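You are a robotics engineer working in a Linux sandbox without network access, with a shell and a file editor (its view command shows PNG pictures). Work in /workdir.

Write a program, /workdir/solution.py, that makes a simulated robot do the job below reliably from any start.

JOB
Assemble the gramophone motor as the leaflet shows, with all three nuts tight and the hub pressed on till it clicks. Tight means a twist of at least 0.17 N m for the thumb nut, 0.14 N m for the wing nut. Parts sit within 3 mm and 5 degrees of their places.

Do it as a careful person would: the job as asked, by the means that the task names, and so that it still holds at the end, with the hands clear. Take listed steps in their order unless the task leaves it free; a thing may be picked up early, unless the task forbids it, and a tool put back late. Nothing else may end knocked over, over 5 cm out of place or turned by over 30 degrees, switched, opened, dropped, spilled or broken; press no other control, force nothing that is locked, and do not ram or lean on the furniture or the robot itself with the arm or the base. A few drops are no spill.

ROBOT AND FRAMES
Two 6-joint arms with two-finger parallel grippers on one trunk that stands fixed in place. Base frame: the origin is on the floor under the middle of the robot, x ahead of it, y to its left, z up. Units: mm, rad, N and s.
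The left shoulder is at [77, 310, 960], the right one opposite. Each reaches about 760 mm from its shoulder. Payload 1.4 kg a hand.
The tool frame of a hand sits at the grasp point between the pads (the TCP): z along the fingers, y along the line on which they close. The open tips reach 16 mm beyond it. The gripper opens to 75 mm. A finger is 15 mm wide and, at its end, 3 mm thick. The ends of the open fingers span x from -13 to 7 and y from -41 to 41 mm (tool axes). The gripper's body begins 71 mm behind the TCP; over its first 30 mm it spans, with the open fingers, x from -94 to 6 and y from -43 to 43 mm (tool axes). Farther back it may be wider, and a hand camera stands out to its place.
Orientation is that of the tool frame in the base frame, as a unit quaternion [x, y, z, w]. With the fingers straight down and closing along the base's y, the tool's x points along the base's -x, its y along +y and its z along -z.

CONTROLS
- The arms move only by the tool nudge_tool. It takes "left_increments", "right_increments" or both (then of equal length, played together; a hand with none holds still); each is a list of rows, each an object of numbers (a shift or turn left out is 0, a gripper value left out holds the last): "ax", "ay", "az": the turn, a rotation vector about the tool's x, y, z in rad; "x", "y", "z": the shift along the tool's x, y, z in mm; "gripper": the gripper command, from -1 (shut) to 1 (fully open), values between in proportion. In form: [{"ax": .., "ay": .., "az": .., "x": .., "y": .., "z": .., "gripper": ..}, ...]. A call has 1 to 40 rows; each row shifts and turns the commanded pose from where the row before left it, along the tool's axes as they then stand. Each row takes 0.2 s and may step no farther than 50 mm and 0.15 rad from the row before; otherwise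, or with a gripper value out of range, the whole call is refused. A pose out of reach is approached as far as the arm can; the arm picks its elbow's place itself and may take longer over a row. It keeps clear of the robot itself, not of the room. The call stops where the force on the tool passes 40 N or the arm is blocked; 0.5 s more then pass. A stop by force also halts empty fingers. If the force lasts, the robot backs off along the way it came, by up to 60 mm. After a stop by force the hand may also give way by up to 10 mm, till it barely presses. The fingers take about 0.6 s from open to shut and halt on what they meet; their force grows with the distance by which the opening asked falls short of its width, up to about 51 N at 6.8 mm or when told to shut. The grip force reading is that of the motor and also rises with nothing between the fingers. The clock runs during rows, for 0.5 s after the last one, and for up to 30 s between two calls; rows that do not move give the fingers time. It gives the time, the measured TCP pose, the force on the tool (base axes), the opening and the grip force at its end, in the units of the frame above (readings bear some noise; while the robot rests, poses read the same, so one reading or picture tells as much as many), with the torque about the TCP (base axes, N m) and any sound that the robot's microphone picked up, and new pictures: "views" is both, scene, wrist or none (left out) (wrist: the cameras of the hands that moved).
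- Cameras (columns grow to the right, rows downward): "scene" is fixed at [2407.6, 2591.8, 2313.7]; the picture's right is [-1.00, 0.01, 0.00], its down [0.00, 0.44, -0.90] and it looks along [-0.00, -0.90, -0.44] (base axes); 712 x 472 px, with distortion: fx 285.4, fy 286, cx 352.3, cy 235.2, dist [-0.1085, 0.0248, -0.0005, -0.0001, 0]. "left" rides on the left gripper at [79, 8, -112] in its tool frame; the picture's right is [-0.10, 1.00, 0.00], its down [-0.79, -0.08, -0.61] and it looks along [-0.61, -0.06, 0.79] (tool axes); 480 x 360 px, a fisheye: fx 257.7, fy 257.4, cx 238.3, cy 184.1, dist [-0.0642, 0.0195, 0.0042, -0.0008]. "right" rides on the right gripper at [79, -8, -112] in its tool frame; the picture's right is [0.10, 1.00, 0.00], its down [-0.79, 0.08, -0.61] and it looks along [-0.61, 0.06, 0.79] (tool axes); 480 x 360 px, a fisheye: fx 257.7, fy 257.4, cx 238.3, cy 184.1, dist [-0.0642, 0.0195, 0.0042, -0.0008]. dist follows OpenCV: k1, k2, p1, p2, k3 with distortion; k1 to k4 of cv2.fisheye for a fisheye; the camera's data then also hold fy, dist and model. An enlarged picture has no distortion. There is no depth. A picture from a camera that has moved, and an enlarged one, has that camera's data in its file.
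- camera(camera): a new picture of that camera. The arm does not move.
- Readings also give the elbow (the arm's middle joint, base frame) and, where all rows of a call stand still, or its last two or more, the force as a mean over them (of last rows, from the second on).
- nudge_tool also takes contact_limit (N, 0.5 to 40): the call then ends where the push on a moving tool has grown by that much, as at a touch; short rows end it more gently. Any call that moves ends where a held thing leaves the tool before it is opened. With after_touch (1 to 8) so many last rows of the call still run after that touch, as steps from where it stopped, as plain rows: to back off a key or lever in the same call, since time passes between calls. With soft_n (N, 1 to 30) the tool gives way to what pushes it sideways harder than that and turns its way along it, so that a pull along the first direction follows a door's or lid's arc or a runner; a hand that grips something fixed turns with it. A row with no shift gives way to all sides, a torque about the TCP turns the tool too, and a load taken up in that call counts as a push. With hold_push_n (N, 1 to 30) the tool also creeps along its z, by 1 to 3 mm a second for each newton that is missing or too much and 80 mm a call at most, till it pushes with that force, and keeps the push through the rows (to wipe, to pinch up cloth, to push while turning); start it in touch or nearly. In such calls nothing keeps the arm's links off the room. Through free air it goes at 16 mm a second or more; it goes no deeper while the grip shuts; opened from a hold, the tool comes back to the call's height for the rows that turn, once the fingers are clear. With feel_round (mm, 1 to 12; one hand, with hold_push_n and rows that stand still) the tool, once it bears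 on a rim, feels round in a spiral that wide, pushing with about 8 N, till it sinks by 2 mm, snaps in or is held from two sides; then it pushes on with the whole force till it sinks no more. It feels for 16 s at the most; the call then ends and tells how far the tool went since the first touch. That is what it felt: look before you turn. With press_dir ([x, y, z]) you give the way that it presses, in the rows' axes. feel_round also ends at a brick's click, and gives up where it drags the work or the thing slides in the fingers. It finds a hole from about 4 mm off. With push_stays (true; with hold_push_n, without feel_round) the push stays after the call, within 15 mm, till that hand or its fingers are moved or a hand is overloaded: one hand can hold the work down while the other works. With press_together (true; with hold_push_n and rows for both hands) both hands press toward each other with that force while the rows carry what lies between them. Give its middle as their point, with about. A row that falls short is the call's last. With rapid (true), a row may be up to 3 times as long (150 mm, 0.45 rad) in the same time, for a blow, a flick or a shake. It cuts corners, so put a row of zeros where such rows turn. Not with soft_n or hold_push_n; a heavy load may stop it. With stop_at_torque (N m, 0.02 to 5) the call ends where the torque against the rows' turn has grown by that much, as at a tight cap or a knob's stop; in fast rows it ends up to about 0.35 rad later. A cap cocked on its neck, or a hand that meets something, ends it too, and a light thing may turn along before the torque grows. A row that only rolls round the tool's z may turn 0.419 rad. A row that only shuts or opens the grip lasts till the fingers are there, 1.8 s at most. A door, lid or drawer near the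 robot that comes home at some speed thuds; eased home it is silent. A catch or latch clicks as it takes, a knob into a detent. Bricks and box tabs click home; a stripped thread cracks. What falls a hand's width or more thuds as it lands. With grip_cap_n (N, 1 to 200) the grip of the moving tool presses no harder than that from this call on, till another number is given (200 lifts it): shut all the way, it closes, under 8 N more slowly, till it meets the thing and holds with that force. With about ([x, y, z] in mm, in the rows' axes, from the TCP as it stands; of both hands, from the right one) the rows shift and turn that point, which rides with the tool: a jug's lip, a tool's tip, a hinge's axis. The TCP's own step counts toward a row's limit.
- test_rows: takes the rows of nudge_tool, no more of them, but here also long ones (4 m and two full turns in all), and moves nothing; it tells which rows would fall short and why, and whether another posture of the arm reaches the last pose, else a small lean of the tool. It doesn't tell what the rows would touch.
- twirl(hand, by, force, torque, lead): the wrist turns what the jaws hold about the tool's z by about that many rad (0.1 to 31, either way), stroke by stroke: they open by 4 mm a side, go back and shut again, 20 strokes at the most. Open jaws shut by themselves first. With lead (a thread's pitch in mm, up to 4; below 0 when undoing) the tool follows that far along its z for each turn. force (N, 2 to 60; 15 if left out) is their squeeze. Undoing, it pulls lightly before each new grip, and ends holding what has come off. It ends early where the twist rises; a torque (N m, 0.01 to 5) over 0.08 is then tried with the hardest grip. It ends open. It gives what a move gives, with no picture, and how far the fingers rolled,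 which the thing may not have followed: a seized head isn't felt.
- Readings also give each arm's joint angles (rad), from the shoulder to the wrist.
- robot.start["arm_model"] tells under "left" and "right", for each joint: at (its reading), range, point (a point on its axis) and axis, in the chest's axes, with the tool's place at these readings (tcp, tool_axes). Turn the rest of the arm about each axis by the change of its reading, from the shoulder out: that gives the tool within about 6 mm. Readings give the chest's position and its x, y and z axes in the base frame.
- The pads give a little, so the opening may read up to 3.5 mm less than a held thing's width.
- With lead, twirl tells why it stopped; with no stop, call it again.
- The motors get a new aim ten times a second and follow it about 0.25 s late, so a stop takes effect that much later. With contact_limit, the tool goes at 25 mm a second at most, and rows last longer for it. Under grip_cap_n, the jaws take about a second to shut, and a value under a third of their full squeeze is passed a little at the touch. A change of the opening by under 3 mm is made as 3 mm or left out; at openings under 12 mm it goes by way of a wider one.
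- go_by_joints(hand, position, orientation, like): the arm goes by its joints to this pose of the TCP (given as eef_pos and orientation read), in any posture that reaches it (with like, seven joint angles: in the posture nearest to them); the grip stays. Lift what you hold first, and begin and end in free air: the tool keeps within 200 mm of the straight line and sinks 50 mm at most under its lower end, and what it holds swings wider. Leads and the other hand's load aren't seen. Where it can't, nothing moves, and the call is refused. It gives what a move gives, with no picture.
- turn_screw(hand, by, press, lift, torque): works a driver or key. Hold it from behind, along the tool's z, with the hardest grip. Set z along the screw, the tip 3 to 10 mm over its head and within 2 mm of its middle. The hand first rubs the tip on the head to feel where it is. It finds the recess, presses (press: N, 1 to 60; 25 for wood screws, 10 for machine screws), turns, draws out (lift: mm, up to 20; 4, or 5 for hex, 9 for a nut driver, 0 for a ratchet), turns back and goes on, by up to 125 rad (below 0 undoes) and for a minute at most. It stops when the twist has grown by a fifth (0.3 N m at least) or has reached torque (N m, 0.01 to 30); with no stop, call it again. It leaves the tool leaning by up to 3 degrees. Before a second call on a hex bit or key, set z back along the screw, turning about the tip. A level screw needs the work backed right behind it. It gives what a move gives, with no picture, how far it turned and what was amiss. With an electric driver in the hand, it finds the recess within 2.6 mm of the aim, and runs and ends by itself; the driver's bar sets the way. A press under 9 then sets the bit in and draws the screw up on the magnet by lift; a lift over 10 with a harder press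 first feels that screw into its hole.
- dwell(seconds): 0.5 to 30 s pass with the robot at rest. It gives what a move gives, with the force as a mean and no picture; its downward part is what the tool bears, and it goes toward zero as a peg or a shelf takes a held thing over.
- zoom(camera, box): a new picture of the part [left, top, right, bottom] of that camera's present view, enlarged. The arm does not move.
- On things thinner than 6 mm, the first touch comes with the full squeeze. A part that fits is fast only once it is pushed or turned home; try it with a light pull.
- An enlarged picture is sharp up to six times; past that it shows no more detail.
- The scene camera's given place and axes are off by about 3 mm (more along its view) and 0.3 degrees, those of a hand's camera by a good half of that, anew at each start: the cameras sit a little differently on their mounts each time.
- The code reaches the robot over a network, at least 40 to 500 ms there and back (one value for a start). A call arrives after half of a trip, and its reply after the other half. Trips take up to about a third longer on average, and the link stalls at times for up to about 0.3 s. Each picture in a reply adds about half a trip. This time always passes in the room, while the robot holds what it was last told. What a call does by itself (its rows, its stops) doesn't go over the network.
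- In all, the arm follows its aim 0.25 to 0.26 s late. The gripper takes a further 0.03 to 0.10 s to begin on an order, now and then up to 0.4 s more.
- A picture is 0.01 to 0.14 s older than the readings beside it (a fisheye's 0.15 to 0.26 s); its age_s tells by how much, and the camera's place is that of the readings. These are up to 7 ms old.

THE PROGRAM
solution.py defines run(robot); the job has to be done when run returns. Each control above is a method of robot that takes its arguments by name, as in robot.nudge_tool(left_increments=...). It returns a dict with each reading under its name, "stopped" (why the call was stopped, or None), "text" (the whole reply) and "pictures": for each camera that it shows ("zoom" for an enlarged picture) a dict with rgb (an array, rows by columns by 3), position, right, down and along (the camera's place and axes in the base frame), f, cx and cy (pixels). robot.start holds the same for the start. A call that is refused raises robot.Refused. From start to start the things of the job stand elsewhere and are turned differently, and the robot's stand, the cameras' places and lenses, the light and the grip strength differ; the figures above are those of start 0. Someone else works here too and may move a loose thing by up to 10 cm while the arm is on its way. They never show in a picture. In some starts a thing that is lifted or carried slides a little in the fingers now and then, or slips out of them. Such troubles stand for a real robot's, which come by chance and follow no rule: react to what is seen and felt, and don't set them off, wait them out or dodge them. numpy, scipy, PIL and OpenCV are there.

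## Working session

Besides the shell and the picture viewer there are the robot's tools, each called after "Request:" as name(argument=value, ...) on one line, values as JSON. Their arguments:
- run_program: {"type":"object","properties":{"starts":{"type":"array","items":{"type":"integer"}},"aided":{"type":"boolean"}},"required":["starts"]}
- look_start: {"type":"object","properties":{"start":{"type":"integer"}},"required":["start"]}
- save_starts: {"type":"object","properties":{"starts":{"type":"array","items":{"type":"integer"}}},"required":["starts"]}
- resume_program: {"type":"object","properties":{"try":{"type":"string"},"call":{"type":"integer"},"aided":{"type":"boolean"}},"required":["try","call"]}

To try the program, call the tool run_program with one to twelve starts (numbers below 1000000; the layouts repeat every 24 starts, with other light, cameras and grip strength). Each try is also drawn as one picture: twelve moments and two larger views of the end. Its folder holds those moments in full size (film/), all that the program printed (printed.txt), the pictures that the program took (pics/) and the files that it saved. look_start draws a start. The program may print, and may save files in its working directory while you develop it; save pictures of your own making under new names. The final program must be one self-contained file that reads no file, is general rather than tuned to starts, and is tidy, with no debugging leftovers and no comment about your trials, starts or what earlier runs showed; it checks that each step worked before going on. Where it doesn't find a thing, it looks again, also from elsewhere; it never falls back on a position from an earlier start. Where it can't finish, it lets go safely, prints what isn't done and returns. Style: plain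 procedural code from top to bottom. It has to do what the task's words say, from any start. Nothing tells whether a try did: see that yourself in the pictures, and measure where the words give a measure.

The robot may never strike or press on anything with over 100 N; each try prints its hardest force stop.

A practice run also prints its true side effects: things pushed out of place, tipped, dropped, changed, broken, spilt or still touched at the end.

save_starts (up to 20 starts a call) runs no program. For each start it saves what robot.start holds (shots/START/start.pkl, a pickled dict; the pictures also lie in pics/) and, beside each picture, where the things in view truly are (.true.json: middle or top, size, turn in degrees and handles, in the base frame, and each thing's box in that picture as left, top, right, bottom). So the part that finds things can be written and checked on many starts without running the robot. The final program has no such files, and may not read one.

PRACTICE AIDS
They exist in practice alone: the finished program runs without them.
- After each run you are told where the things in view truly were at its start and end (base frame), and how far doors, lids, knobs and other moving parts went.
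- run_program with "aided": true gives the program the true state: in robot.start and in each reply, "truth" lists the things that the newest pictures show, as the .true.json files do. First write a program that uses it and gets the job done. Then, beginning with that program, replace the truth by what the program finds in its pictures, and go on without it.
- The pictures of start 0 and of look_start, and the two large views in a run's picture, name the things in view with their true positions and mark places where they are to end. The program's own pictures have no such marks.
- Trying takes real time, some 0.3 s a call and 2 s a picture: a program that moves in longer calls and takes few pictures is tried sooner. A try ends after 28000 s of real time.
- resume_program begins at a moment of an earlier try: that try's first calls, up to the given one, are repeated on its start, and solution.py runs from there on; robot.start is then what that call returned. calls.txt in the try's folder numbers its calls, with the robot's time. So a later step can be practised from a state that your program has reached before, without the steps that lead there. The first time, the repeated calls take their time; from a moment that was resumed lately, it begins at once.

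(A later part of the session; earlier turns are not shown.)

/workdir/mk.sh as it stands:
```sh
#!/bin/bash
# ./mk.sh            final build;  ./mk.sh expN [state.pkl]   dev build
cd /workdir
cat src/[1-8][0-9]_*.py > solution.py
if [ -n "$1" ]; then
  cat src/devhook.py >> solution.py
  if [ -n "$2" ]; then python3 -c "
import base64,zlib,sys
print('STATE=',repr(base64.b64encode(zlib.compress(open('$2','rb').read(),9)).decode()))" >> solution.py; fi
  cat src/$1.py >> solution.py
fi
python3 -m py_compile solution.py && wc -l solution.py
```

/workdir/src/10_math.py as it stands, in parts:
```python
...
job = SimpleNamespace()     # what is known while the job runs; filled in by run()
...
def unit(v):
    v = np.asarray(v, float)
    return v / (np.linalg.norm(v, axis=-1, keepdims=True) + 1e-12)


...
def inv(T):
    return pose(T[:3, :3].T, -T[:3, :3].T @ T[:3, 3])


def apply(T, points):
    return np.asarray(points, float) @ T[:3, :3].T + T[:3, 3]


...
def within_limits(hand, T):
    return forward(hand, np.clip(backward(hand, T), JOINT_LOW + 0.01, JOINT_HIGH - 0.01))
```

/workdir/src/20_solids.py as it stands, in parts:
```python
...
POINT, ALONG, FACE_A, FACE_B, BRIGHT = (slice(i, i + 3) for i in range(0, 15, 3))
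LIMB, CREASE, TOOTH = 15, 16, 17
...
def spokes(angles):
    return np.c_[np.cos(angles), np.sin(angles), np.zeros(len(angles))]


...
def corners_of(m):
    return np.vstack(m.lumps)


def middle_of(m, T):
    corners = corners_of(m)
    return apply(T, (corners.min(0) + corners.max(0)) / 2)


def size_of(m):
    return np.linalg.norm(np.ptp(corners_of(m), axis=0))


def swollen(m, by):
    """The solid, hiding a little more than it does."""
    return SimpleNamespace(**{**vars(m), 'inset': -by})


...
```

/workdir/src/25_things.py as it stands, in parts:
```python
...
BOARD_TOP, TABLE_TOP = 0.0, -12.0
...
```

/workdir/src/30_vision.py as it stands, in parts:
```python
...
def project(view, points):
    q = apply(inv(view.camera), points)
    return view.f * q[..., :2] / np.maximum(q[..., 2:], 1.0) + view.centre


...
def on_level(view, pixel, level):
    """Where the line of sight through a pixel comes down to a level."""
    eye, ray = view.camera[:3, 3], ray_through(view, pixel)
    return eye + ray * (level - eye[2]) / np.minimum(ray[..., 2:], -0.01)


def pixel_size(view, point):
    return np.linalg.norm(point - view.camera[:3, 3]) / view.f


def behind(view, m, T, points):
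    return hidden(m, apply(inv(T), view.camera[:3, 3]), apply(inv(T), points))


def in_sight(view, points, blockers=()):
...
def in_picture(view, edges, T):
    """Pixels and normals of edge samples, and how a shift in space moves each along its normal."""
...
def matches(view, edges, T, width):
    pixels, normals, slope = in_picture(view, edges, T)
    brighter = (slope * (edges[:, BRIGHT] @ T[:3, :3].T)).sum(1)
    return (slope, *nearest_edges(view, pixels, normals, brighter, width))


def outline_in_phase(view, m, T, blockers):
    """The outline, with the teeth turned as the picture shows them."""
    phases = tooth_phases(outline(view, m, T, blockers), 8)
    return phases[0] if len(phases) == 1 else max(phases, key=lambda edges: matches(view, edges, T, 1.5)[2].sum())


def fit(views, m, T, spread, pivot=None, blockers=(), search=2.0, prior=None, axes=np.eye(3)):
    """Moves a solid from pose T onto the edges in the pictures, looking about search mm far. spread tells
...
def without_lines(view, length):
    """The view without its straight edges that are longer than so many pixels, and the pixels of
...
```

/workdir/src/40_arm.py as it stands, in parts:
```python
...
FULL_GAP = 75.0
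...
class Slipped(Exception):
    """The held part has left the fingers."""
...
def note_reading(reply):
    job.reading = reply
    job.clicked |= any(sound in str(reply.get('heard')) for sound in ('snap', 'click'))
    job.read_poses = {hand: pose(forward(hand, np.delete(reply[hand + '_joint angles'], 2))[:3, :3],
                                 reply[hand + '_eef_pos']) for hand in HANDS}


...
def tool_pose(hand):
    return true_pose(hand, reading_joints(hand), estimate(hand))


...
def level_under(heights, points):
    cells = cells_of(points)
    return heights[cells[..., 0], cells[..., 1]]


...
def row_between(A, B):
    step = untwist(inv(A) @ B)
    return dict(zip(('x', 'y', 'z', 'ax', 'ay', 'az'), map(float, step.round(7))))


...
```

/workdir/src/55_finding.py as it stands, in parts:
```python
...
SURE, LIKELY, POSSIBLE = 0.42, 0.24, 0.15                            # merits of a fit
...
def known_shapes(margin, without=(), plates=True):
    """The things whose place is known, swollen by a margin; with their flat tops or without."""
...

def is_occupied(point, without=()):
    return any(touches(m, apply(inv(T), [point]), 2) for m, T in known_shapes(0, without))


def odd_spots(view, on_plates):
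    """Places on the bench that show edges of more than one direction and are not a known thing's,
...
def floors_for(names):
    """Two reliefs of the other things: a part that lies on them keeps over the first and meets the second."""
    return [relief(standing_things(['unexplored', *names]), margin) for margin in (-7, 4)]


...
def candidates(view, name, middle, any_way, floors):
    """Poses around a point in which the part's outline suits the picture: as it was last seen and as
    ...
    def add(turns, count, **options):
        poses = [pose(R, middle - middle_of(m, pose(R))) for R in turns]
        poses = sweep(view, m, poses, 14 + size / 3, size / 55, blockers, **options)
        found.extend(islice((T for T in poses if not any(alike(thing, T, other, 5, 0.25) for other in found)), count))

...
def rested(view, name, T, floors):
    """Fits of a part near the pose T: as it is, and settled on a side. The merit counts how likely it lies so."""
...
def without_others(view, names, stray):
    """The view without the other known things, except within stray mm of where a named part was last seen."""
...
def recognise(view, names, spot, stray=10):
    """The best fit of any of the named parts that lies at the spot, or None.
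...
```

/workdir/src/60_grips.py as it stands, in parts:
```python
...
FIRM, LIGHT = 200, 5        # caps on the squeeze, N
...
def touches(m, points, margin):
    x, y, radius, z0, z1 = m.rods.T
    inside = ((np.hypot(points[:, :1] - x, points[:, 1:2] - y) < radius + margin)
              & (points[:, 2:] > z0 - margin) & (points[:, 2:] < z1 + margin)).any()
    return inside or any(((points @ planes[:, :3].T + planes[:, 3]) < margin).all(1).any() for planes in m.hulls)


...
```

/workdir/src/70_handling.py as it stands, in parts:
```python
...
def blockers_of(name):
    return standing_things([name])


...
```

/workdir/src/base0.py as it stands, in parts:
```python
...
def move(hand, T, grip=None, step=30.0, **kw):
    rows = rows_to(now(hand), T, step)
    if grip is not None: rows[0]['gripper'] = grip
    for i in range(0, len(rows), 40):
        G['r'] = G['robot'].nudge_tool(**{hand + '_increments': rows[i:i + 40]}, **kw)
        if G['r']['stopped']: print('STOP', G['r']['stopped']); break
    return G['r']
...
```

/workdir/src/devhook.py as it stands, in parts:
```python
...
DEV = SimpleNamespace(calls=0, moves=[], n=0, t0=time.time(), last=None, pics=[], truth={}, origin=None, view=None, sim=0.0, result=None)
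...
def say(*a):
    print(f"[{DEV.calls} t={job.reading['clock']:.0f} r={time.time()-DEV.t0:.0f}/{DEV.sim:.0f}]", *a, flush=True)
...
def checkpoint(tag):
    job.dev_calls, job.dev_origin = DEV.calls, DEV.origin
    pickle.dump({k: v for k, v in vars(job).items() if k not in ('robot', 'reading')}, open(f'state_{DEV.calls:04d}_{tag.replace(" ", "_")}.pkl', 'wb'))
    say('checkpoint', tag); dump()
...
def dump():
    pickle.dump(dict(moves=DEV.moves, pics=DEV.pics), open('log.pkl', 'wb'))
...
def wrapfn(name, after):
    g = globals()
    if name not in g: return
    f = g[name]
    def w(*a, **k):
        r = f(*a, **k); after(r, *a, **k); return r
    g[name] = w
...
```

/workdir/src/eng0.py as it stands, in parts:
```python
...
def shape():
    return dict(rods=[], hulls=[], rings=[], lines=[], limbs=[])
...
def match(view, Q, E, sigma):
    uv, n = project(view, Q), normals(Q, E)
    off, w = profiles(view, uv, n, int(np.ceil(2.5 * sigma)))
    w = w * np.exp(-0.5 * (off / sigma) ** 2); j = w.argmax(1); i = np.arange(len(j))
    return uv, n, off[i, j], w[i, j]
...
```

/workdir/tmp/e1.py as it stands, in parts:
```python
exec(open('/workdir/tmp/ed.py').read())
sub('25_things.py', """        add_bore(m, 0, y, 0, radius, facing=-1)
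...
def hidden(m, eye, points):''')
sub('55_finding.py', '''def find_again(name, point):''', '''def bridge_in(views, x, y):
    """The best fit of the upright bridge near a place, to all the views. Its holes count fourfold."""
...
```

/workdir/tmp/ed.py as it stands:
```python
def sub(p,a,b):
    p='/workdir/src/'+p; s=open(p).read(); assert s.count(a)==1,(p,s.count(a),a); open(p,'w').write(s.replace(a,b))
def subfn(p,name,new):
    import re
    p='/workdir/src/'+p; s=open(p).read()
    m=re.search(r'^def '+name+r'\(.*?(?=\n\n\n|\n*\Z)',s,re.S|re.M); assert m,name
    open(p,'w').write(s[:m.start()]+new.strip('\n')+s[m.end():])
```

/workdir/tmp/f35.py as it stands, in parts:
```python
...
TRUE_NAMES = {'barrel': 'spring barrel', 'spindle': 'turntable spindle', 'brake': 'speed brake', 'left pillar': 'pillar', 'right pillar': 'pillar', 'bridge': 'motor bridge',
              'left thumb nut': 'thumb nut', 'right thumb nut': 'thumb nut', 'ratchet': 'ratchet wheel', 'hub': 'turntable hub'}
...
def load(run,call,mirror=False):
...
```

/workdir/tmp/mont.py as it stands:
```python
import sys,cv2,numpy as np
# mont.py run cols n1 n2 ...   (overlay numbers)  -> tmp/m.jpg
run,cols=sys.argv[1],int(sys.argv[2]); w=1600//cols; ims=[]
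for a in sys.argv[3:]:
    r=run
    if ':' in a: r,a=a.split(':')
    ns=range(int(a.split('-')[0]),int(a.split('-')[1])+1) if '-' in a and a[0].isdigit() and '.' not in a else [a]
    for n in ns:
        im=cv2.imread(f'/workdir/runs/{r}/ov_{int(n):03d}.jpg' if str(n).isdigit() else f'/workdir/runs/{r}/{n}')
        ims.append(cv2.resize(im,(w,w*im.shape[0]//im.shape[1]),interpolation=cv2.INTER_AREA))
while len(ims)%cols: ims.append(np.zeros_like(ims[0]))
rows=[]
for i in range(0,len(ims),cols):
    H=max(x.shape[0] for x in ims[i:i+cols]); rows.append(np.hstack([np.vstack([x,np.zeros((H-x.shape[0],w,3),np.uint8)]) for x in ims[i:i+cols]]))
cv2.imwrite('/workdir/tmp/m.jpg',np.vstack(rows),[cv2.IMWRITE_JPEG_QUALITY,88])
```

Request:
resume_program(try="050_start169", call=605, aided=true)

```text
start 169: the program ran to its end; ended at 1397 s after 152 calls; force stops 0; side effects: none; picture: runs/053_start169/film.png
truly, at the start (base frame, mm): spring barrel middle [664.0, 239.0, 756.0], turned 113.0 degrees; second wheel middle [570.0, -220.0, 788.0], turned -90.0 degrees; turntable spindle middle [570.0, -370.0, 805.0], turned -90.0 degrees; governor middle [570.0, -300.0, 789.0], turned -90.0 degrees; speed brake middle [497.0, -360.0, 790.0], turned -90.0 degrees; pillar middle [490.0, -235.0, 791.0], turned -90.0 degrees; pillar middle [490.0, -295.0, 791.0], turned -90.0 degrees; motor bridge middle [475.0, 233.0, 771.0], turned -90.0 degrees; pawl middle [361.0, 141.0, 757.0], turned 121.0 degrees; ratchet wheel middle [558.0, 176.0, 756.0], turned 27.0 degrees; thumb nut middle [344.0, -198.0, 759.0], turned -60.0 degrees; thumb nut middle [367.0, 208.0, 759.0], turned -106.0 degrees; wing nut middle [314.0, -77.0, 750.0], turned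 -179.0 degrees; turntable hub middle [615.0, 6.0, 768.0], turned -164.0 degrees; motor bed middle [465.0, -35.0, 804.0], turned -90.0 degrees; bridge rest middle [475.0, 233.0, 757.0], turned -90.0 degrees
truly, at the end (base frame, mm): spring barrel middle [465.0, 15.0, 786.0], turned 56.0 degrees; second wheel middle [465.0, -30.0, 798.0], turned -31.0 degrees; turntable spindle middle [465.0, -66.0, 813.0], turned -59.0 degrees; governor middle [465.0, -94.0, 799.0], turned -15.0 degrees; speed brake middle [436.0, -94.0, 798.0], turned -90.0 degrees; pillar middle [465.0, 65.0, 799.0], turned -19.0 degrees; pillar middle [465.0, -135.0, 799.0], turned -176.0 degrees; motor bridge middle [465.0, -35.0, 839.0], turned -90.0 degrees; pawl middle [469.0, -11.0, 843.0], turned -89.0 degrees; ratchet wheel middle [465.0, 15.0, 842.0], turned -36.0 degrees; thumb nut middle [465.0, -135.0, 845.0], turned 46.0 degrees; thumb nut middle [465.0, 65.0, 845.0], turned -7.0 degrees; wing nut middle [465.0, 15.0, 858.0], turned -126.0 degrees; turntable hub middle [465.0, -66.0, 861.0], turned -166.0 degrees; peg board middle [529.0, -295.0, 767.0], turned -90.0 degrees; bridge rest middle [475.0, 233.0, 757.0], turned -90.0 degrees
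5.] d [ 0. -1. -0.] yaw 142.0 tilt 0
[731 t=1332 r=2181/758]     swing to 87 at 87 gap 55.8/55.6 grip 0.0 stop False miss [-0.1  0.1  1.3 -0.2  0.1  0.1] Tz 0.03 Fz 0.0 lead [ 0.7  0.  -0.5]
[733 t=1342 r=2214/791]     swing to 110 at 110 gap 0.0/40.9 grip 54.5 stop False miss [ 0.2  0.3  1.4 -0.2  0.2  0.1] Tz -0.05 Fz -0.5 lead [0.6 0.1 0.1]
[735 t=1344 r=2217/794] RESULT wing nut undo 0.29 stopped False hand turned 23 Tz 0.08 -0.05 TRUE [  0.  50. 105.] d [0. 0. 0.] yaw 165.0 tilt 0
[736 t=1344 r=2217/795]   ov9 refit left wing nut score 0.63/508 moved [-0.4 -0.5 -0.  -0.1  0.  -0.5] [ -0.8  51.2 105.4] head 75 tilt 0 TRUE [  0.  50. 105.] d [ 1. -1. -0.] yaw 165.0 tilt 0
[737 t=1347 r=2219/796]     swing to -71 at -70 gap 55.8/55.6 grip 0.0 stop False miss [-0.9 -0.7 -3.  -0.2  0.7 -0.2] Tz 0.05 Fz 1.2 lead [0.6 0.1 0.1]
[739 t=1357 r=2254/831]     swing to -47 at -47 gap 0.0/40.9 grip 55.2 stop False miss [ 1.3 -1.2 -2.2 -0.3  0.4 -0.1] Tz -0.01 Fz 0.3 lead [ 0.3 -0.2 -1.1]
[741 t=1358 r=2256/833] RESULT wing nut undo 0.34 stopped False hand turned 23 Tz -0.03 -0.01 TRUE [  0.  50. 105.] d [0. 0. 0.] yaw -172.0 tilt 0
[742 t=1358 r=2257/834]   ov10 refit left wing nut score 0.54/508 moved [-0.2 -3.  -0.4  0.9  0.2 -0.3] [ -0.6  48.7 105. ] head 98 tilt 1 TRUE [  0.  50. 105.] d [ 1.  1. -0.] yaw -172.0 tilt 0
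[743 t=1360 r=2258/835]     swing to -48 at -48 gap 55.8/55.6 grip 0.0 stop False miss [ 0.7 -0.6 -0.6 -0.3  0.2 -0.1] Tz 0.05 Fz -1.3 lead [ 0.3 -0.2 -1.1]
[745 t=1370 r=2297/874]     swing to -25 at -25 gap 0.0/40.9 grip 55.2 stop False miss [ 0.5 -1.4  0.3 -0.1  0.4 -0.1] Tz -0.05 Fz 1.6 lead [ 0.6 -0.4 -1.4]
[747 t=1371 r=2300/877] RESULT wing nut undo 0.44 stopped False hand turned 23 Tz 0.02 -0.05 TRUE [  0.  50. 106.] d [0. 0. 2.] yaw -149.0 tilt 0
[748 t=1371 r=2300/877]   ov11 refit left wing nut score 0.56/508 moved [ 0.8 -1.3  0.5  0.9  0.5 -0. ] [  0.4  50.4 105.6] head 121 tilt 1 TRUE [  0.  50. 106.] d [-0. -0.  0.] yaw -149.0 tilt 0
[749 t=1373 r=2301/878]     swing to -25 at -25 gap 55.8/56.0 grip 0.1 stop False miss [ 0.6 -1.5  0.5 -0.2  0.4 -0.1] Tz -0.01 Fz 0.4 lead [ 0.6 -0.4 -1.4]
[751 t=1388 r=2358/935]     swing to -2 at -1 gap 0.0/40.9 grip 55.1 stop False miss [ 1.1 -0.8 -0.  -0.3  0.6 -0.1] Tz -0.05 Fz 2.0 lead [ 0.8 -1.  -1.2]
[753 t=1390 r=2361/938] RESULT wing nut undo 0.14 stopped False hand turned 23 Tz -0.02 -0.05 TRUE [  0.  50. 106.] d [0. 0. 2.] yaw -126.0 tilt 0
Done: wing nut
Done: hub
The motor is assembled.
```

```bash
cd /workdir; grep RESULT runs/053_start169/printed.txt | sed -E 's/^\[[^]]*\] RESULT //; s/TRUE.*yaw/yaw/'
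```

```text
left thumb nut before yaw -127.0 tilt 0
left thumb nut tighten 0.17 stopped True hand turned 0 Tz 0.01 -0.03 yaw -127.0 tilt 0
left thumb nut undo 0.17 stopped True hand turned 0 Tz 0.02 0.02 yaw -127.0 tilt 0
left thumb nut undo 0.22 stopped True hand turned 17 Tz 0.05 0.01 yaw -125.0 tilt 0
left thumb nut undo 0.27 stopped False hand turned 22 Tz 0.07 -0.07 yaw -104.0 tilt 0
left thumb nut undo 0.32 stopped False hand turned 23 Tz -0.01 -0.1 yaw -77.0 tilt 0
left thumb nut undo 0.37 stopped False hand turned 23 Tz 0.03 -0.02 yaw -54.0 tilt 0
left thumb nut undo 0.47 stopped False hand turned 23 Tz -0.04 -0.03 yaw -30.0 tilt 0
left thumb nut undo 0.17 stopped False hand turned 23 Tz 0.03 -0.05 yaw -7.0 tilt 0
right thumb nut before yaw -69.0 tilt 0
right thumb nut tighten 0.17 stopped True hand turned 0 Tz 0.02 0.0 yaw -69.0 tilt 0
right thumb nut undo 0.17 stopped True hand turned 0 Tz 0.01 0.03 yaw -69.0 tilt 0
right thumb nut undo 0.22 stopped True hand turned 0 Tz -0.02 0.06 yaw -69.0 tilt 0
right thumb nut undo 0.27 stopped False hand turned 22 Tz -0.01 -0.08 yaw -48.0 tilt 0
right thumb nut undo 0.32 stopped False hand turned 23 Tz -0.02 -0.09 yaw -24.0 tilt 0
right thumb nut undo 0.37 stopped False hand turned 23 Tz 0.04 0.0 yaw -1.0 tilt 0
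right thumb nut undo 0.47 stopped False hand turned 23 Tz -0.01 -0.03 yaw 23.0 tilt 0
right thumb nut undo 0.17 stopped False hand turned 23 Tz 0.02 -0.01 yaw 46.0 tilt 0
wing nut before yaw 120.0 tilt 0
wing nut tighten 0.14 stopped True hand turned 0 Tz 0.02 0.03 yaw 120.0 tilt 0
wing nut undo 0.14 stopped True hand turned 0 Tz 0.01 0.03 yaw 120.0 tilt 0
wing nut undo 0.19 stopped True hand turned -0 Tz -0.02 0.02 yaw 120.0 tilt 0
wing nut undo 0.24 stopped False hand turned 22 Tz -0.01 -0.08 yaw 142.0 tilt 0
wing nut undo 0.29 stopped False hand turned 23 Tz 0.08 -0.05 yaw 165.0 tilt 0
wing nut undo 0.34 stopped False hand turned 23 Tz -0.03 -0.01 yaw -172.0 tilt 0
wing nut undo 0.44 stopped False hand turned 23 Tz 0.02 -0.05 yaw -149.0 tilt 0
wing nut undo 0.14 stopped False hand turned 23 Tz -0.02 -0.05 yaw -126.0 tilt 0
```

```bash
cd /workdir; tmp/g 052_start169 556 731 "identify.*True" 120 | awk '{print $1,$2,$9,$11,$12,$13,$14}' | tr '\n' ';' | cut -c1-2500; python3 tmp/mont.py 052_start169 4 61 65 70 71 66 58 69 72
```

```text
[556] ov71 0.64 0.66 [39.5 -88.4 20.2];[558] ov72 0.17 0.22 [64.5 -62.6 8.2];[563] ov75 0.45 0.83 [44.3 -113.9 26.1];[565] ov76 0.27 0.48 [49.8 -87.1 23.7];[573] ov81 0.20 0.28 [-64.1 -110.7 8.1];[576] ov83 0.55 0.61 [-42.2 -116.2 17.8];[579] ov84 0.32 0.39 [-39.2 -111.9 27.5];[590] ov86 0.57 0.59 [-32.9 -111.3 26.7];[600] ov88 0.50 0.58 [-29.3 -110.7 35.7];[603] ov89 0.51 0.56 [-4. -122.3 32.1];[605] ov90 0.36 0.54 [7.4 -126.3 4.5];[621] ov98 0.17 0.33 [13.6 -141.7 9.4];[624] ov100 0.30 0.35 [56.6 -106.7 20.5];[625] ov101 0.22 0.27 [-63.6 -106.9 17.9];[628] ov103 0.30 0.37 [45.6 -128. 3.4];[630] ov104 0.70 0.81 [-43.4 -114.6 18.2];[637] ov108 0.29 0.34 [-63.8 -107.9 13.;[641] ov111 0.57 0.64 [-42.3 -116.2 18.3];[643] ov112 0.20 0.22 [-43.7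 -112.7 20.4];[654] ov114 0.43 0.49 [24. -112.7 23.;[656] ov115 0.40 0.62 [40.5 -87.2 26.5];[658] ov116 0.15 0.23 [51.4 -110.8 19.8];[663] ov119 0.29 0.40 [-60.7 -101.2 3.;[664] ov120 0.40 0.66 [46.9 -113.8 20.6];[667] ov122 0.24 0.73 [36.8 -94.7 26.4];[669] ov123 0.64 0.80 [-43.7 -115. 18.1];[671] ov124 0.21 0.25 [-43.4 -112.9 19.6];[681] ov126 0.18 0.46 [-15.9 -113.6 31.3];[686] ov129 0.27 0.32 [-64. -103.6 14.7];[687] ov130 0.15 0.27 [46.3 -142.1 2.6];[690] ov132 0.58 0.65 [-41.3 -116.4 18.4];[692] ov133 0.26 0.28 [-41.5 -112.9 19.3];[703] ov135 0.32 0.43 [-26.7 -113.3 22.6];[705] ov136 0.55 0.57 [-20.6 -114.9 28.9];[707] ov137 0.55 0.58 [39.9 -101.1 27.8];[714] ov141 0.23 0.23 [105.9 -335.9 12.2];[715] ov142 0.23 0.31 [21.9 -254.4 14.1];[716] ov143 0.18 0.21 [26.3 -201.1 10.6];[718] ov145 0.36 0.38 [111.3 -265.8 12.6];[719] ov146 0.47 0.55 [105.1 -176.3 12.5];[721] ov147 0.41 0.43 [111.4 -193.8 12.1];[723] ov148 0.26 0.43 [113.3 -178. 14.6];[725] ov149 0.37 0.40 [114.5 -183.9 11.3];[727] ov150 0.43 0.49 [109. -181.6 13.2];[729] ov151 0.30 0.30 [121.6 -187.8 13.3];[731] ov152 0.30 0.49 [107.4 -198.3 29.2];
```

View /workdir/tmp/m.jpg

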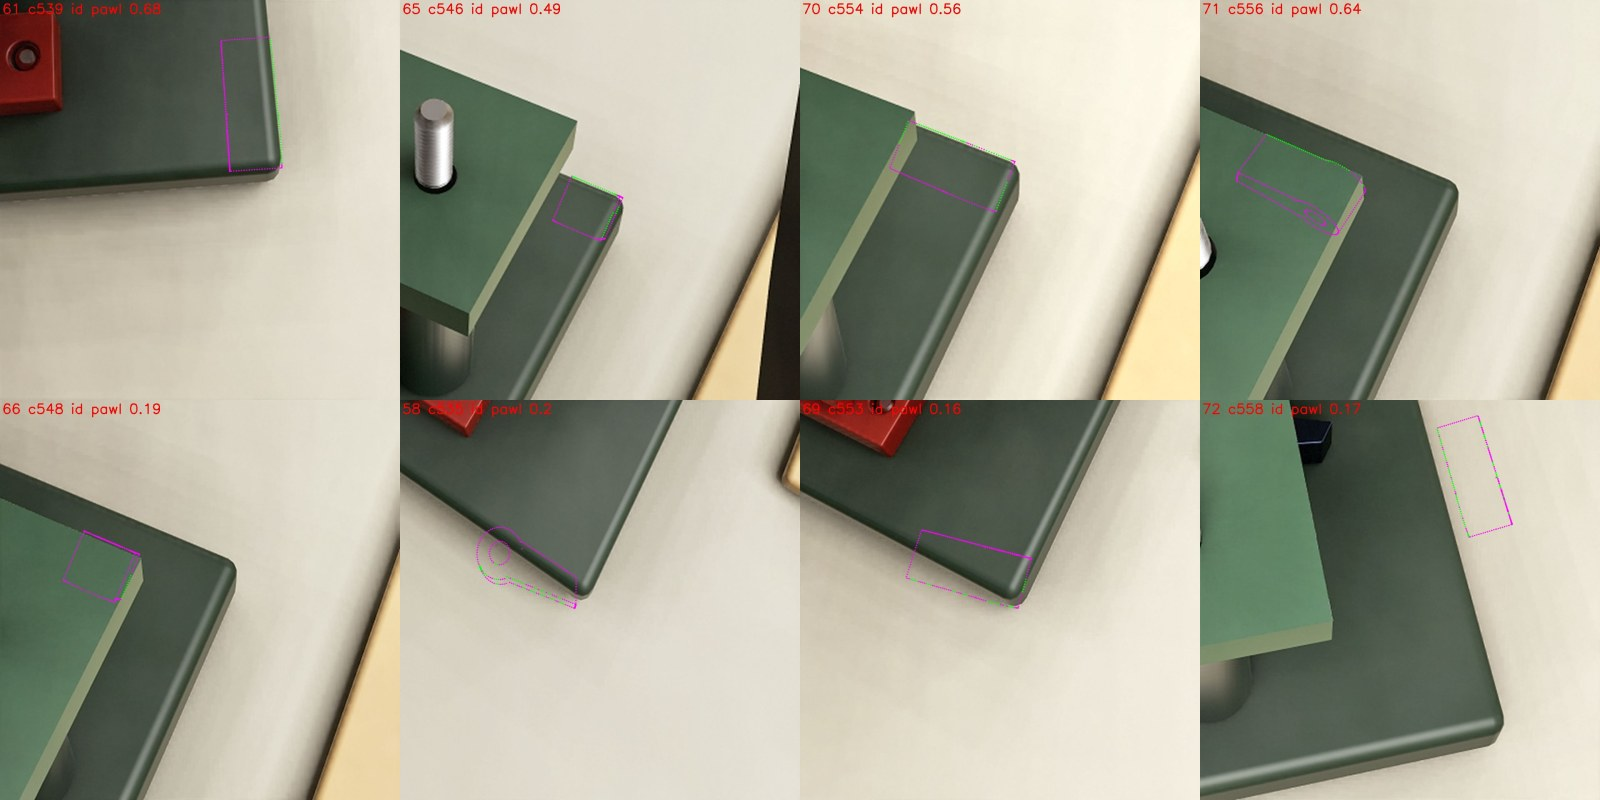

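```bash
cd /workdir; cat > tmp/t54.py <<'E'
exec(open('/workdir/tmp/f35.py').read())
out=[]
def sectors(view,m,T,bl,k=12):
    e=outline_in_phase(view,m,T,bl)
    if not len(e): return np.zeros(k),np.zeros(k)
    px=in_picture(view,e,T)[0]; d=px-project(view,middle_of(m,T)); c=matches(view,e,T,1.3)[2]
    s=((np.arctan2(d[:,1],d[:,0])/(2*np.pi)%1)*k).astype(int)%k
    return np.bincount(s,c*e[:,CREASE],k),np.bincount(s,e[:,CREASE],k)
for run in sys.argv[2:]:
    for l in open(f'/workdir/runs/{run}/printed.txt'):
        m=re.match(r"\[(\d+) .*identify (left|right) (\d+|\[.*?\]) \[\s*([-\d. ]+)\] -> True \(([a-z ]+) merit",l)
        if not m: continue
        call,spot,name=int(m[1]),np.array(m[4].split(),float),m[5]
        v=load(run,call)
        if v.O is None: v.O=np.array([465,-35,752.]) if run.startswith('052') else None
        if v.O is None: break
        r=recognise(v,[name],spot)
        if r is None: continue
        ts=[t for t in v.truth or [] if t['name']==TRUE_NAMES.get(name,name)]
        d=min([np.linalg.norm(t['centre']-v.O-r.middle) for t in ts],default=999)
        sol=job.things[name].solid
        v2,_=without_lines(without_others(v,[name],10),max(42,job.things[name].longest+12)/pixel_size(v,spot))
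        g=np.indices(np.array(v.keep.shape[::-1])//4).reshape(2,-1).T*4
        inner=behind(v,swollen(sol,-1),r.pose,on_level(v,g,-30)); col=np.median(v.rgb[g[inner,1],g[inner,0]],0) if inner.any() else np.zeros(3)
        out.append(dict(run=run,call=call,name=name,merit=r.merit,score=r.score,d=d,sec=sectors(v2,sol,r.pose,blockers_of(name)),raw=sectors(v,sol,r.pose,blockers_of(name)),col=col,pose=r.pose,spot=spot))
    pickle.dump(out,open(f'/workdir/tmp/{sys.argv[1]}.pkl','wb'))
E
export OMP_NUM_THREADS=1
(timeout 570 python3 tmp/t54.py idA 052_start169 050_start175 050_start190 050_start168 050_start172 050_start170 050_start171 050_start174 > tmp/idA.log 2>&1 &)
timeout 570 python3 tmp/t54.py idB 039_start103 040_start127 040_start97 038_start77 039_start113 040_start125 035_start41 035_start37 038_start76 038_start84 2>&1 | tail -5; sleep 5; cat tmp/idA.log | tail -3
```

```text
Traceback (most recent call last):
  File "/workdir/tmp/t54.py", line 14, in <module>
    v=load(run,call)
  File "<string>", line 22, in load
IndexError: list index out of range
```

```bash
cd /workdir; while pgrep -f t54.py >/dev/null; do sleep 3; done & sleep 1; pgrep -af "python3 tmp/t54" | head -3; cat > tmp/t55.py <<'E'
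import pickle,numpy as np,glob
np.set_printoptions(precision=1,suppress=True,linewidth=200)
D=sum([pickle.load(open(f,'rb')) for f in glob.glob('/workdir/tmp/id?.pkl')],[])
print(len(D),sorted({d['run'] for d in D}))
for d in D:
    f,t=d['sec']; s=f/(t+1e-6); d['gap']=((s<0.25*d['score'])&(t>0)).mean(); d['mean']=s[t>0].mean(); d['empty']=(t==0).mean()
    f,t=d['raw']; s=f/(t+1e-6); d['rgap']=((s<0.25*d['score'])&(t>0)).mean()
for n in sorted({d['name'] for d in D}):
  for true in (1,0):
    E=[d for d in D if d['name']==n and (d['d']<9)==true]
    if E: print(n,'TRUE' if true else 'false',len(E),'merit q',np.quantile([d['merit'] for d in E],[0,.1,.5,.9,1]).round(2).tolist(),'gaps',np.bincount([round(d['gap']*12) for d in E]),'raw',np.bincount([round(d['rgap']*12) for d in E]))
print([ (d['col'].astype(int).tolist()) for d in D if d['name']=='pawl' and d['d']<9][:40])
print([ (d['col'].astype(int).tolist()) for d in D if d['name']=='pawl' and d['d']>=9][:60])
E
python3 tmp/t55.py
```

```text
9245 timeout 570 python3 tmp/t54.py idA 052_start169 050_start175 050_start190 050_start168 050_start172 050_start170 050_start171 050_start174
0 []
[]
[]
```

```bash
cd /workdir; for r in runs/03[5-9]* runs/04*; do echo -n "$(basename $r):$(ls $r/pics 2>/dev/null | grep -c png) "; done; echo; ps aux | grep -c "sleep 3"; df -h /workdir | tail -1
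```

```text
035_start26:0 035_start28:0 035_start29:0 035_start32:0 035_start37:0 035_start41:0 035_start43:0 035_start47:0 036_start1:0 037_start49:0 037_start50:0 037_start51:0 037_start54:0 037_start55:0 037_start56:0 037_start57:0 037_start61:0 037_start63:0 037_start66:0 037_start68:0 037_start69:0 038_start72:0 038_start76:0 038_start77:0 038_start78:0 038_start79:0 038_start80:0 038_start81:0 038_start82:0 038_start83:0 038_start84:0 038_start86:0 038_start93:0 039_start103:0 039_start104:0 039_start107:0 039_start112:0 039_start113:0 039_start115:0 039_start118:0 039_start119:0 039_start96:0 039_start97:0 039_start98:0 039_start99:0 040_start107:244 040_start120:171 040_start121:191 040_start122:186 040_start123:182 040_start124:200 040_start125:191 040_start126:185 040_start127:221 040_start128:209 040_start96:182 040_start97:222 041_start127:11 042_start127:49 043_start127:5 044_start127:29 045_start127:40 046_start127:16 047_start127:19 048_start150:202 048_start153:190 048_start154:182 048_start155:140 048_start156:209 048_start157:188 048_start158:193 048_start159:193 048_start161:193 048_start165:149 048_start166:243 048_start167:193 049_start107:127 049_start155:82 049_start167:134 049_start18:146 
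2
/dev/vda        252G   16G   66G  20% /
```

```bash
cd /workdir; export OMP_NUM_THREADS=1; sed -i 's/    pickle.dump(out/        pickle.dump(out/' tmp/t54.py; nohup python3 tmp/t54.py idB 048_start166 040_start127 048_start167 049_start167 040_start97 048_start161 040_start107 040_start125 048_start155 > tmp/idB.log 2>&1 &
sleep 560; cd /workdir; ps -eo pid,etime,args | grep "t54" | cut -c1-110; python3 tmp/t55.py
```

```text
 9905       00:00 grep t54
534 ['040_start107', '040_start125', '040_start127', '040_start97', '048_start155', '048_start161', '048_start166', '048_start167', '049_start167', '050_start168', '050_start170', '050_start171', '050_start172', '050_start174', '050_start175', '050_start190', '052_start169']
barrel TRUE 62 merit q [0.17, 0.31, 0.4, 0.5, 0.59] gaps [51  3  3  5] raw [62]
barrel false 14 merit q [0.17, 0.17, 0.22, 0.38, 0.48] gaps [2 2 5 5] raw [12  1  1]
bridge TRUE 1 merit q [0.39, 0.39, 0.39, 0.39, 0.39] gaps [0 0 1] raw [0 0 1]
bridge false 11 merit q [0.22, 0.24, 0.31, 0.38, 0.4] gaps [3 0 3 1 1 2 1] raw [3 0 5 1 2]
hub TRUE 38 merit q [0.17, 0.36, 0.61, 0.68, 0.71] gaps [26  6  2  0  0  1  3] raw [36  1  1]
hub false 8 merit q [0.15, 0.18, 0.22, 0.6, 0.67] gaps [3 3 0 0 0 2] raw [5 3]
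left pillar TRUE 2 merit q [0.58, 0.6, 0.68, 0.76, 0.78] gaps [2] raw [2]
left thumb nut TRUE 51 merit q [0.17, 0.41, 0.54, 0.64, 0.66] gaps [43  5  2  0  1] raw [49  1  0  0  1]
left thumb nut false 4 merit q [0.17, 0.17, 0.21, 0.23, 0.23] gaps [1 0 0 0 1 0 1 0 1] raw [1 0 1 0 0 0 1 1]
pawl TRUE 119 merit q [0.18, 0.38, 0.56, 0.74, 0.77] gaps [85 16  2  6  3  3  2  1  0  1] raw [100  11   4   2   1   1]
pawl false 61 merit q [0.01, 0.18, 0.3, 0.57, 0.7] gaps [ 3  4  5  4  5 15 14  8  2  0  0  0  1] raw [ 6  6  5  5  5 14 13  6  0  0  0  0  1]
ratchet TRUE 35 merit q [0.15, 0.31, 0.43, 0.5, 0.54] gaps [34  1] raw [35]
ratchet false 19 merit q [0.02, 0.16, 0.3, 0.46, 0.55] gaps [12  2  1  2  0  2] raw [14  2  0  1  0  2]
right thumb nut TRUE 43 merit q [0.33, 0.38, 0.56, 0.66, 0.68] gaps [39  4] raw [42  1]
right thumb nut false 7 merit q [0.14, 0.15, 0.19, 0.24, 0.26] gaps [0 1 0 0 3 2 0 1] raw [0 1 0 2 2 1 0 1]
wing nut TRUE 56 merit q [0.19, 0.37, 0.51, 0.59, 0.66] gaps [47  6  3] raw [52  3  1]
wing nut false 3 merit q [0.16, 0.16, 0.17, 0.22, 0.24] gaps [0 0 0 0 2 0 1] raw [2 0 0 0 1]
[[11, 15, 23], [5, 7, 14], [90, 114, 160], [44, 58, 85], [37, 50, 74], [10, 15, 26], [9, 14, 25], [7, 11, 22], [4, 6, 13], [7, 10, 20], [6, 10, 21], [11, 17, 27], [12, 18, 28], [14, 22, 32], [10, 15, 26], [8, 11, 21], [4, 6, 12], [83, 105, 142], [4, 5, 10], [7, 10, 15], [24, 31, 45], [52, 67, 95], [21, 29, 42], [11, 17, 29], [11, 17, 24], [22, 32, 50], [8, 14, 26], [12, 15, 20], [16, 23, 33], [4, 6, 11], [20, 29, 44], [11, 17, 28], [113, 138, 172], [10, 20, 37], [10, 21, 39], [30, 47, 75], [12, 16, 26], [13, 17, 27], [8, 11, 21], [8, 12, 23]]
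[[103, 96, 81], [55, 63, 53], [52, 63, 50], [54, 82, 58], [49, 60, 47], [55, 66, 52], [56, 85, 59], [209, 201, 176], [57, 68, 55], [46, 56, 43], [203, 195, 174], [45, 53, 43], [209, 197, 175], [200, 188, 167], [201, 187, 166], [80, 88, 73], [119, 111, 93], [210, 203, 182], [186, 179, 157], [175, 165, 143], [66, 86, 68], [51, 59, 49], [185, 174, 152], [49, 57, 47], [66, 73, 61], [90, 97, 81], [52, 80, 55], [55, 67, 54], [189, 179, 158], [55, 65, 53], [61, 92, 65], [55, 63, 52], [74, 81, 68], [83, 90, 75], [171, 161, 139], [247, 241, 220], [53, 61, 51], [86, 93, 79], [79, 85, 72], [233, 225, 209], [127, 108, 86], [124, 70, 25], [220, 184, 128], [218, 175, 112], [223, 186, 123], [36, 32, 25], [144, 104, 58], [169, 121, 72], [131, 93, 50], [180, 124, 62], [238, 220, 153], [142, 100, 58], [6, 10, 20], [15, 17, 12], [34, 45, 62], [7, 11, 22], [81, 102, 140], [15, 21, 33], [57, 73, 102], [207, 196, 170]]
```

```bash
cd /workdir; cat >> tmp/t55.py <<'E'
P=[d for d in D if d['name']=='pawl']
br=lambda d:(d['col'][2]+1)/(d['col'][0]+1)
print('true b/r',np.sort([br(d) for d in P if d['d']<9]).round(2)[:12].tolist())
print('false b/r',np.sort([br(d) for d in P if d['d']>=9]).round(2)[-14:].tolist())
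for d in D:
    if (d['d']<9 and d['rgap']>0.2) or (d['d']>=9 and d['merit']-0.07*max(0,d['rgap']*12-1)>0.33 and d['name'] not in('bridge',)): print(d['run'],d['call'],d['name'],f"d {d['d']:.0f} merit {d['merit']:.2f} gaps {d['rgap']*12:.0f} empty {d['empty']*12:.0f} br {br(d):.1f}",d['pose'][:3,3].round())
E
python3 tmp/t55.py | tail -n +19
```

```text
[[11, 15, 23], [5, 7, 14], [90, 114, 160], [44, 58, 85], [37, 50, 74], [10, 15, 26], [9, 14, 25], [7, 11, 22], [4, 6, 13], [7, 10, 20], [6, 10, 21], [11, 17, 27], [12, 18, 28], [14, 22, 32], [10, 15, 26], [8, 11, 21], [4, 6, 12], [83, 105, 142], [4, 5, 10], [7, 10, 15], [24, 31, 45], [52, 67, 95], [21, 29, 42], [11, 17, 29], [11, 17, 24], [22, 32, 50], [8, 14, 26], [12, 15, 20], [16, 23, 33], [4, 6, 11], [20, 29, 44], [11, 17, 28], [113, 138, 172], [10, 20, 37], [10, 21, 39], [30, 47, 75], [12, 16, 26], [13, 17, 27], [8, 11, 21], [8, 12, 23]]
[[103, 96, 81], [55, 63, 53], [52, 63, 50], [54, 82, 58], [49, 60, 47], [55, 66, 52], [56, 85, 59], [209, 201, 176], [57, 68, 55], [46, 56, 43], [203, 195, 174], [45, 53, 43], [209, 197, 175], [200, 188, 167], [201, 187, 166], [80, 88, 73], [119, 111, 93], [210, 203, 182], [186, 179, 157], [175, 165, 143], [66, 86, 68], [51, 59, 49], [185, 174, 152], [49, 57, 47], [66, 73, 61], [90, 97, 81], [52, 80, 55], [55, 67, 54], [189, 179, 158], [55, 65, 53], [61, 92, 65], [55, 63, 52], [74, 81, 68], [83, 90, 75], [171, 161, 139], [247, 241, 220], [53, 61, 51], [86, 93, 79], [79, 85, 72], [233, 225, 209], [127, 108, 86], [124, 70, 25], [220, 184, 128], [218, 175, 112], [223, 186, 123], [36, 32, 25], [144, 104, 58], [169, 121, 72], [131, 93, 50], [180, 124, 62], [238, 220, 153], [142, 100, 58], [6, 10, 20], [15, 17, 12], [34, 45, 62], [7, 11, 22], [81, 102, 140], [15, 21, 33], [57, 73, 102], [207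, 196, 170]]
true b/r [0.63, 0.88, 0.94, 1.39, 1.43, 1.47, 1.5, 1.5, 1.52, 1.52, 1.63, 1.64]
false b/r [0.97, 0.98, 1.03, 1.05, 1.06, 1.06, 1.07, 1.6, 1.72, 1.78, 1.8, 2.12, 2.71, 2.8]
052_start169 554 pawl d 60 merit 0.56 gaps 4 empty 1 br 0.9 [  40. -115.   23.]
052_start169 556 pawl d 40 merit 0.64 gaps 0 empty 7 br 1.1 [ 34. -95.  22.]
052_start169 600 pawl d 76 merit 0.50 gaps 1 empty 0 br 0.8 [ -27. -118.   40.]
052_start169 654 pawl d 59 merit 0.43 gaps 1 empty 0 br 0.9 [  16. -118.   24.]
052_start169 656 pawl d 40 merit 0.40 gaps 2 empty 5 br 1.1 [ 46. -80.  27.]
052_start169 705 pawl d 73 merit 0.53 gaps 3 empty 0 br 0.9 [ -28. -120.   30.]
052_start169 707 pawl d 52 merit 0.56 gaps 2 empty 6 br 0.7 [ 47. -95.  29.]
052_start169 719 pawl d 150 merit 0.47 gaps 1 empty 8 br 0.7 [ 103. -169.   17.]
052_start169 798 ratchet d 114 merit 0.38 gaps 0 empty 9 br 0.7 [67. 87. 11.]
050_start175 74 ratchet d 15 merit 0.49 gaps 0 empty 0 br 1.0 [247. 279. -10.]
050_start168 66 ratchet d 17 merit 0.46 gaps 0 empty 0 br 1.0 [243. 252. -10.]
040_start127 69 ratchet d 11 merit 0.55 gaps 0 empty 0 br 1.0 [243. 279. -11.]
040_start127 456 pawl d 16 merit 0.54 gaps 0 empty 0 br 1.7 [-155.   52.   14.]
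040_start127 474 pawl d 3 merit 0.25 gaps 3 empty 0 br 0.9 [-140.   11.   -5.]
040_start127 479 pawl d 3 merit 0.49 gaps 3 empty 0 br 1.8 [-154.   21.   -6.]
040_start127 500 pawl d 16 merit 0.51 gaps 0 empty 0 br 2.1 [-152.    9.   -1.]
040_start127 523 pawl d 13 merit 0.46 gaps 0 empty 0 br 1.8 [-142.   43.    7.]
049_start167 54 pawl d 3 merit 0.20 gaps 4 empty 0 br 1.5 [-165.   36.  -11.]
049_start167 55 pawl d 8 merit 0.23 gaps 5 empty 0 br 1.4 [-165.   38.  -12.]
040_start97 71 pawl d 304 merit 0.36 gaps 0 empty 1 br 0.8 [199. 194.   5.]
040_start107 62 ratchet d 13 merit 0.33 gaps 0 empty 0 br 0.9 [ 95. 197.   2.]
040_start107 70 hub d 21 merit 0.57 gaps 0 empty 0 br 0.3 [193. 346. -10.]
040_start107 74 barrel d 27 merit 0.42 gaps 2 empty 0 br 1.3 [227. 273. -10.]
048_start155 48 left thumb nut d 4 merit 0.18 gaps 4 empty 1 br 0.6 [-135.   -7.    1.]
048_start155 62 ratchet d 11 merit 0.38 gaps 0 empty 0 br 0.9 [ 94. 196.   1.]
048_start155 65 hub d 14 merit 0.36 gaps 0 empty 0 br 0.4 [186. 343. -12.]
048_start155 71 ratchet d 16 merit 0.38 gaps 0 empty 0 br 1.0 [ 99. 199.   2.]
048_start155 73 hub d 20 merit 0.67 gaps 0 empty 0 br 0.3 [193. 345. -10.]
048_start155 75 barrel d 23 merit 0.48 gaps 0 empty 0 br 1.4 [224. 270. -10.]
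```

```bash
cd /workdir; python3 - <<'E'
exec(open('/workdir/tmp/ed.py').read())
subfn('55_finding.py','recognise','''def open_sides(view, result):
    """In how many of twelve directions from its middle a fitted part meets no edge; a hidden side counts half."""
    edges = outline_in_phase(view, job.things[result.name].solid, result.pose, blockers_of(result.name))
    if len(edges) == 0:
        return 12
    u, v = (project(view, apply(result.pose, edges[:, POINT])) - project(view, result.middle)).T
    sides = np.floor(np.arctan2(v, u) * 6 / np.pi).astype(int) % 12
    total, found = (np.bincount(sides, share * edges[:, CREASE], 12)
                    for share in (1, matches(view, edges, result.pose, 1.3)[2]))
    return (found < result.score * total / 4).sum() + (total == 0).sum() / 2


def looks_blue(view, points):
    u, v = np.clip(project(view, points), 0, np.array(view.keep.shape[::-1]) - 1).astype(int).T
    red, _, blue = np.median(view.smooth[v, u], axis=0)
    return blue > 1.2 * red


def doubt_about(view, result, marks):
    """How much less a fit counts for the marks close around it that it leaves unexplained, and for its open
    sides. The pawl's plain outline suits many a corner, so its colour counts as well."""
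    m = job.things[result.name].solid
    inner, outer = (behind(view, swollen(m, by), result.pose, marks) for by in (3.5, 14))
    unexplained = (outer & ~inner).sum()
    off_colour = result.name == 'pawl' and not looks_blue(view, (apply(result.pose, corners_of(m)) + result.middle) / 2)
    return (0.6 * unexplained / (unexplained + max(inner.sum(), 3 * result.found) + 20)
            + 0.07 * max(0, open_sides(view, result) - 1) + 0.3 * off_colour)


def recognise(whole_view, names, spot, stray=10):
    """The best fit of any of the named parts that lies at the spot, or None."""
    eye, floors, results = whole_view.camera[:3, 3], floors_for(names), []
    longest = max(42, *(job.things[name].longest + 12 for name in names))
    view, pixels = without_lines(without_others(whole_view, names, stray), longest / pixel_size(whole_view, spot))
    marks = on_level(view, pixels, TABLE_TOP - 5)
    marks = marks[in_sight(view, marks, known_shapes(4, names))]
    sight_line = eye + np.arange(70, 1500)[:, None] * unit(spot - eye)
    drops = sight_line[:, 2] - np.minimum(level_under(floors[0], sight_line), 105)
    for any_way in (False, True):
        for name in names:
            m, blockers = job.things[name].solid, blockers_of(name)
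            middle = sight_line[np.argmax(drops < min(size_of(m) / 6, 15))]
            for T in candidates(view, name, middle, any_way, floors):
                rough = fit([view], m, T, (10, 10, 8, 0.3, 0.3, 0.3), search=size_of(m) / 25, blockers=blockers)
                for result in rested(view, name, rough.pose, floors) if rough.score > 0.2 else []:
                    result.middle = middle_of(m, result.pose)
                    result.merit -= doubt_about(whole_view, result, marks)
                    if not is_occupied(result.middle, names):
                        results.append(result)
        if any(result.merit > SURE + 0.06 for result in results):
            break
    return max(results, key=lambda result: result.merit, default=None)
''')
subfn('55_finding.py','is_occupied','''def is_occupied(point, without=()):
    """Tells whether a known thing that is more than a pin takes up the place."""
    around, shapes = point + 5 * spokes(np.arange(6) * np.pi / 3), known_shapes(0, without)
    return sum(any(touches(m, apply(inv(T), [place]), 2) for m, T in shapes) for place in around) > 2
''')
E
cp tmp/idA.pkl tmp/oldA.pk; cp tmp/idB.pkl tmp/oldB.pk; export OMP_NUM_THREADS=1
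python3 tmp/t54.py idA 052_start169 050_start175 050_start190 050_start168 050_start172 050_start170 050_start171 050_start174 > tmp/idA.log 2>&1 &
python3 tmp/t54.py idB 048_start166 040_start127 048_start167 049_start167 040_start97 048_start161 040_start107 040_start125 048_start155 > tmp/idB.log 2>&1; wait
cat > tmp/t56.py <<'E'
import pickle,numpy as np,glob
N={(d['run'],d['call']):d for f in glob.glob('/workdir/tmp/id?.pkl') for d in pickle.load(open(f,'rb'))}
O={(d['run'],d['call']):d for f in glob.glob('/workdir/tmp/old?.pk') for d in pickle.load(open(f,'rb'))}
for tag,S in (('old',O),('new',N)):
    print(tag,{k:[sum(1 for d in S.values() if (d['d']<28)==t and d['merit']>m) for m in (.15,.24,.42)] for k,t in (('true',1),('false',0))})
for k,o in O.items():
    n=N.get(k)
    if o['d']<28 and (n is None or n['merit']<o['merit']-0.05 or abs(n['d']-o['d'])>4) or n and n['d']>=28 and n['merit']>.24: print(k,o['name'],f"{o['merit']:.2f} d{o['d']:.0f} ->",n and f"{n['merit']:.2f} d{n['d']:.0f}")
E
python3 tmp/t56.py; cat tmp/id?.log | tail
```

```text
old {'true': [444, 416, 308], 'false': [86, 50, 18]}
new {'true': [438, 414, 302], 'false': [18, 6, 0]}
('052_start169', 437) right thumb nut 0.54 d2 -> 0.46 d2
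('052_start169', 756) ratchet 0.02 d13 -> 0.43 d3
('052_start169', 785) ratchet 0.30 d125 -> 0.30 d125
('052_start169', 806) ratchet 0.26 d128 -> 0.26 d128
('052_start169', 951) hub 0.48 d1 -> 0.38 d1
('052_start169', 953) hub 0.46 d3 -> 0.35 d3
('052_start169', 1016) hub 0.42 d3 -> 0.35 d3
('050_start190', 52) right thumb nut 0.21 d10 -> 0.04 d12
('048_start166', 634) pawl 0.50 d5 -> 0.20 d5
('048_start166', 674) pawl 0.65 d5 -> 0.58 d5
('040_start127', 474) pawl 0.25 d3 -> 0.14 d3
('040_start127', 479) pawl 0.49 d3 -> 0.41 d3
('040_start127', 487) pawl 0.47 d3 -> 0.40 d3
('048_start167', 53) pawl 0.27 d4 -> 0.18 d3
('048_start167', 74) ratchet 0.30 d142 -> 0.30 d142
('049_start167', 54) pawl 0.20 d3 -> 0.04 d7
('049_start167', 55) pawl 0.23 d8 -> -0.04 d7
('048_start161', 68) barrel 0.28 d135 -> 0.28 d135
('048_start161', 69) barrel 0.28 d144 -> 0.28 d144
('048_start161', 442) pawl 0.18 d24 -> -0.10 d24
('040_start107', 47) left thumb nut 0.23 d17 -> -0.01 d4
('040_start107', 74) barrel 0.42 d27 -> 0.35 d27
('048_start155', 48) left thumb nut 0.18 d4 -> 0.12 d3
('048_start155', 308) bridge 0.31 d63 -> 0.28 d30
('048_start155', 314) bridge 0.39 d2 -> 0.39 d10
```

Request:
save_starts(starts=[181])

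```text
shots/181: start.pkl, pics/000_scene.true.json, pics/000_right.true.json, pics/000_left.true.json
```

```bash
cd /workdir; P=$(python3 -c "
import pickle; print(pickle.load(open('shots/181/start.pkl','rb'))['left_eef_pos'])"); echo $P
cat > src/exp29.py <<E
CHANCE=0.4
C=SimpleNamespace(rng=None,rows=None,done=set(),since=None,on=True)
def _arm_drop(ok,name,move):
    if C.rng is None:
        p=job.robot.start['left_eef_pos']; C.rng=np.random.default_rng(int(abs(p[0]*p[1])*100)); C.on=not np.allclose(p,$P,atol=0.3)
    C.rows=None
    if ok and C.on and name!='bridge' and name not in C.done and move.squeeze==FIRM:
        C.done.add(name)
        if C.rng.random()<CHANCE: C.rows=int(C.rng.integers(3,24))
wrapfn('take',_arm_drop)
_send=send
def send(hand,aims,gap=None,**k):
    if job.held is None or C.rows is None: return _send(hand,aims,gap,**k)
    if C.rows>=len(aims):
        C.rows-=len(aims); return _send(hand,aims,gap,**k)
    n,C.rows=C.rows,None
    batch=[job.aims[hand]]+[within_limits(hand,A) for A in aims[:n+2]]
    rows=[row_between(A,B) for A,B in zip(batch,batch[1:])]; rows[n]['gripper']=float(min(1,2*(job.held.width+3)/FULL_GAP-1))
    note_reading(job.robot.nudge_tool(**{hand+'_increments':rows})); job.aims[hand]=job.read_poses[hand]
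    say('DROP',job.held.name,(tool_pose(hand)@job.held.pose)[:3,3].round()); C.since=DEV.calls
    raise Slipped('dropped')
def _report(r,name):
    if C.since is not None: say('RESULT',name,'ok' if job.things[name].fixed else 'FAIL',DEV.calls-C.since,'calls')
    C.since=None
wrapfn('fit_part',_report)
wrapfn('after_slip',lambda r,name,mv: checkpoint('found_'+name))
E
./mk.sh exp29
```

```text
[274.0, 446.5, 1005.0]
2837 solution.py
```

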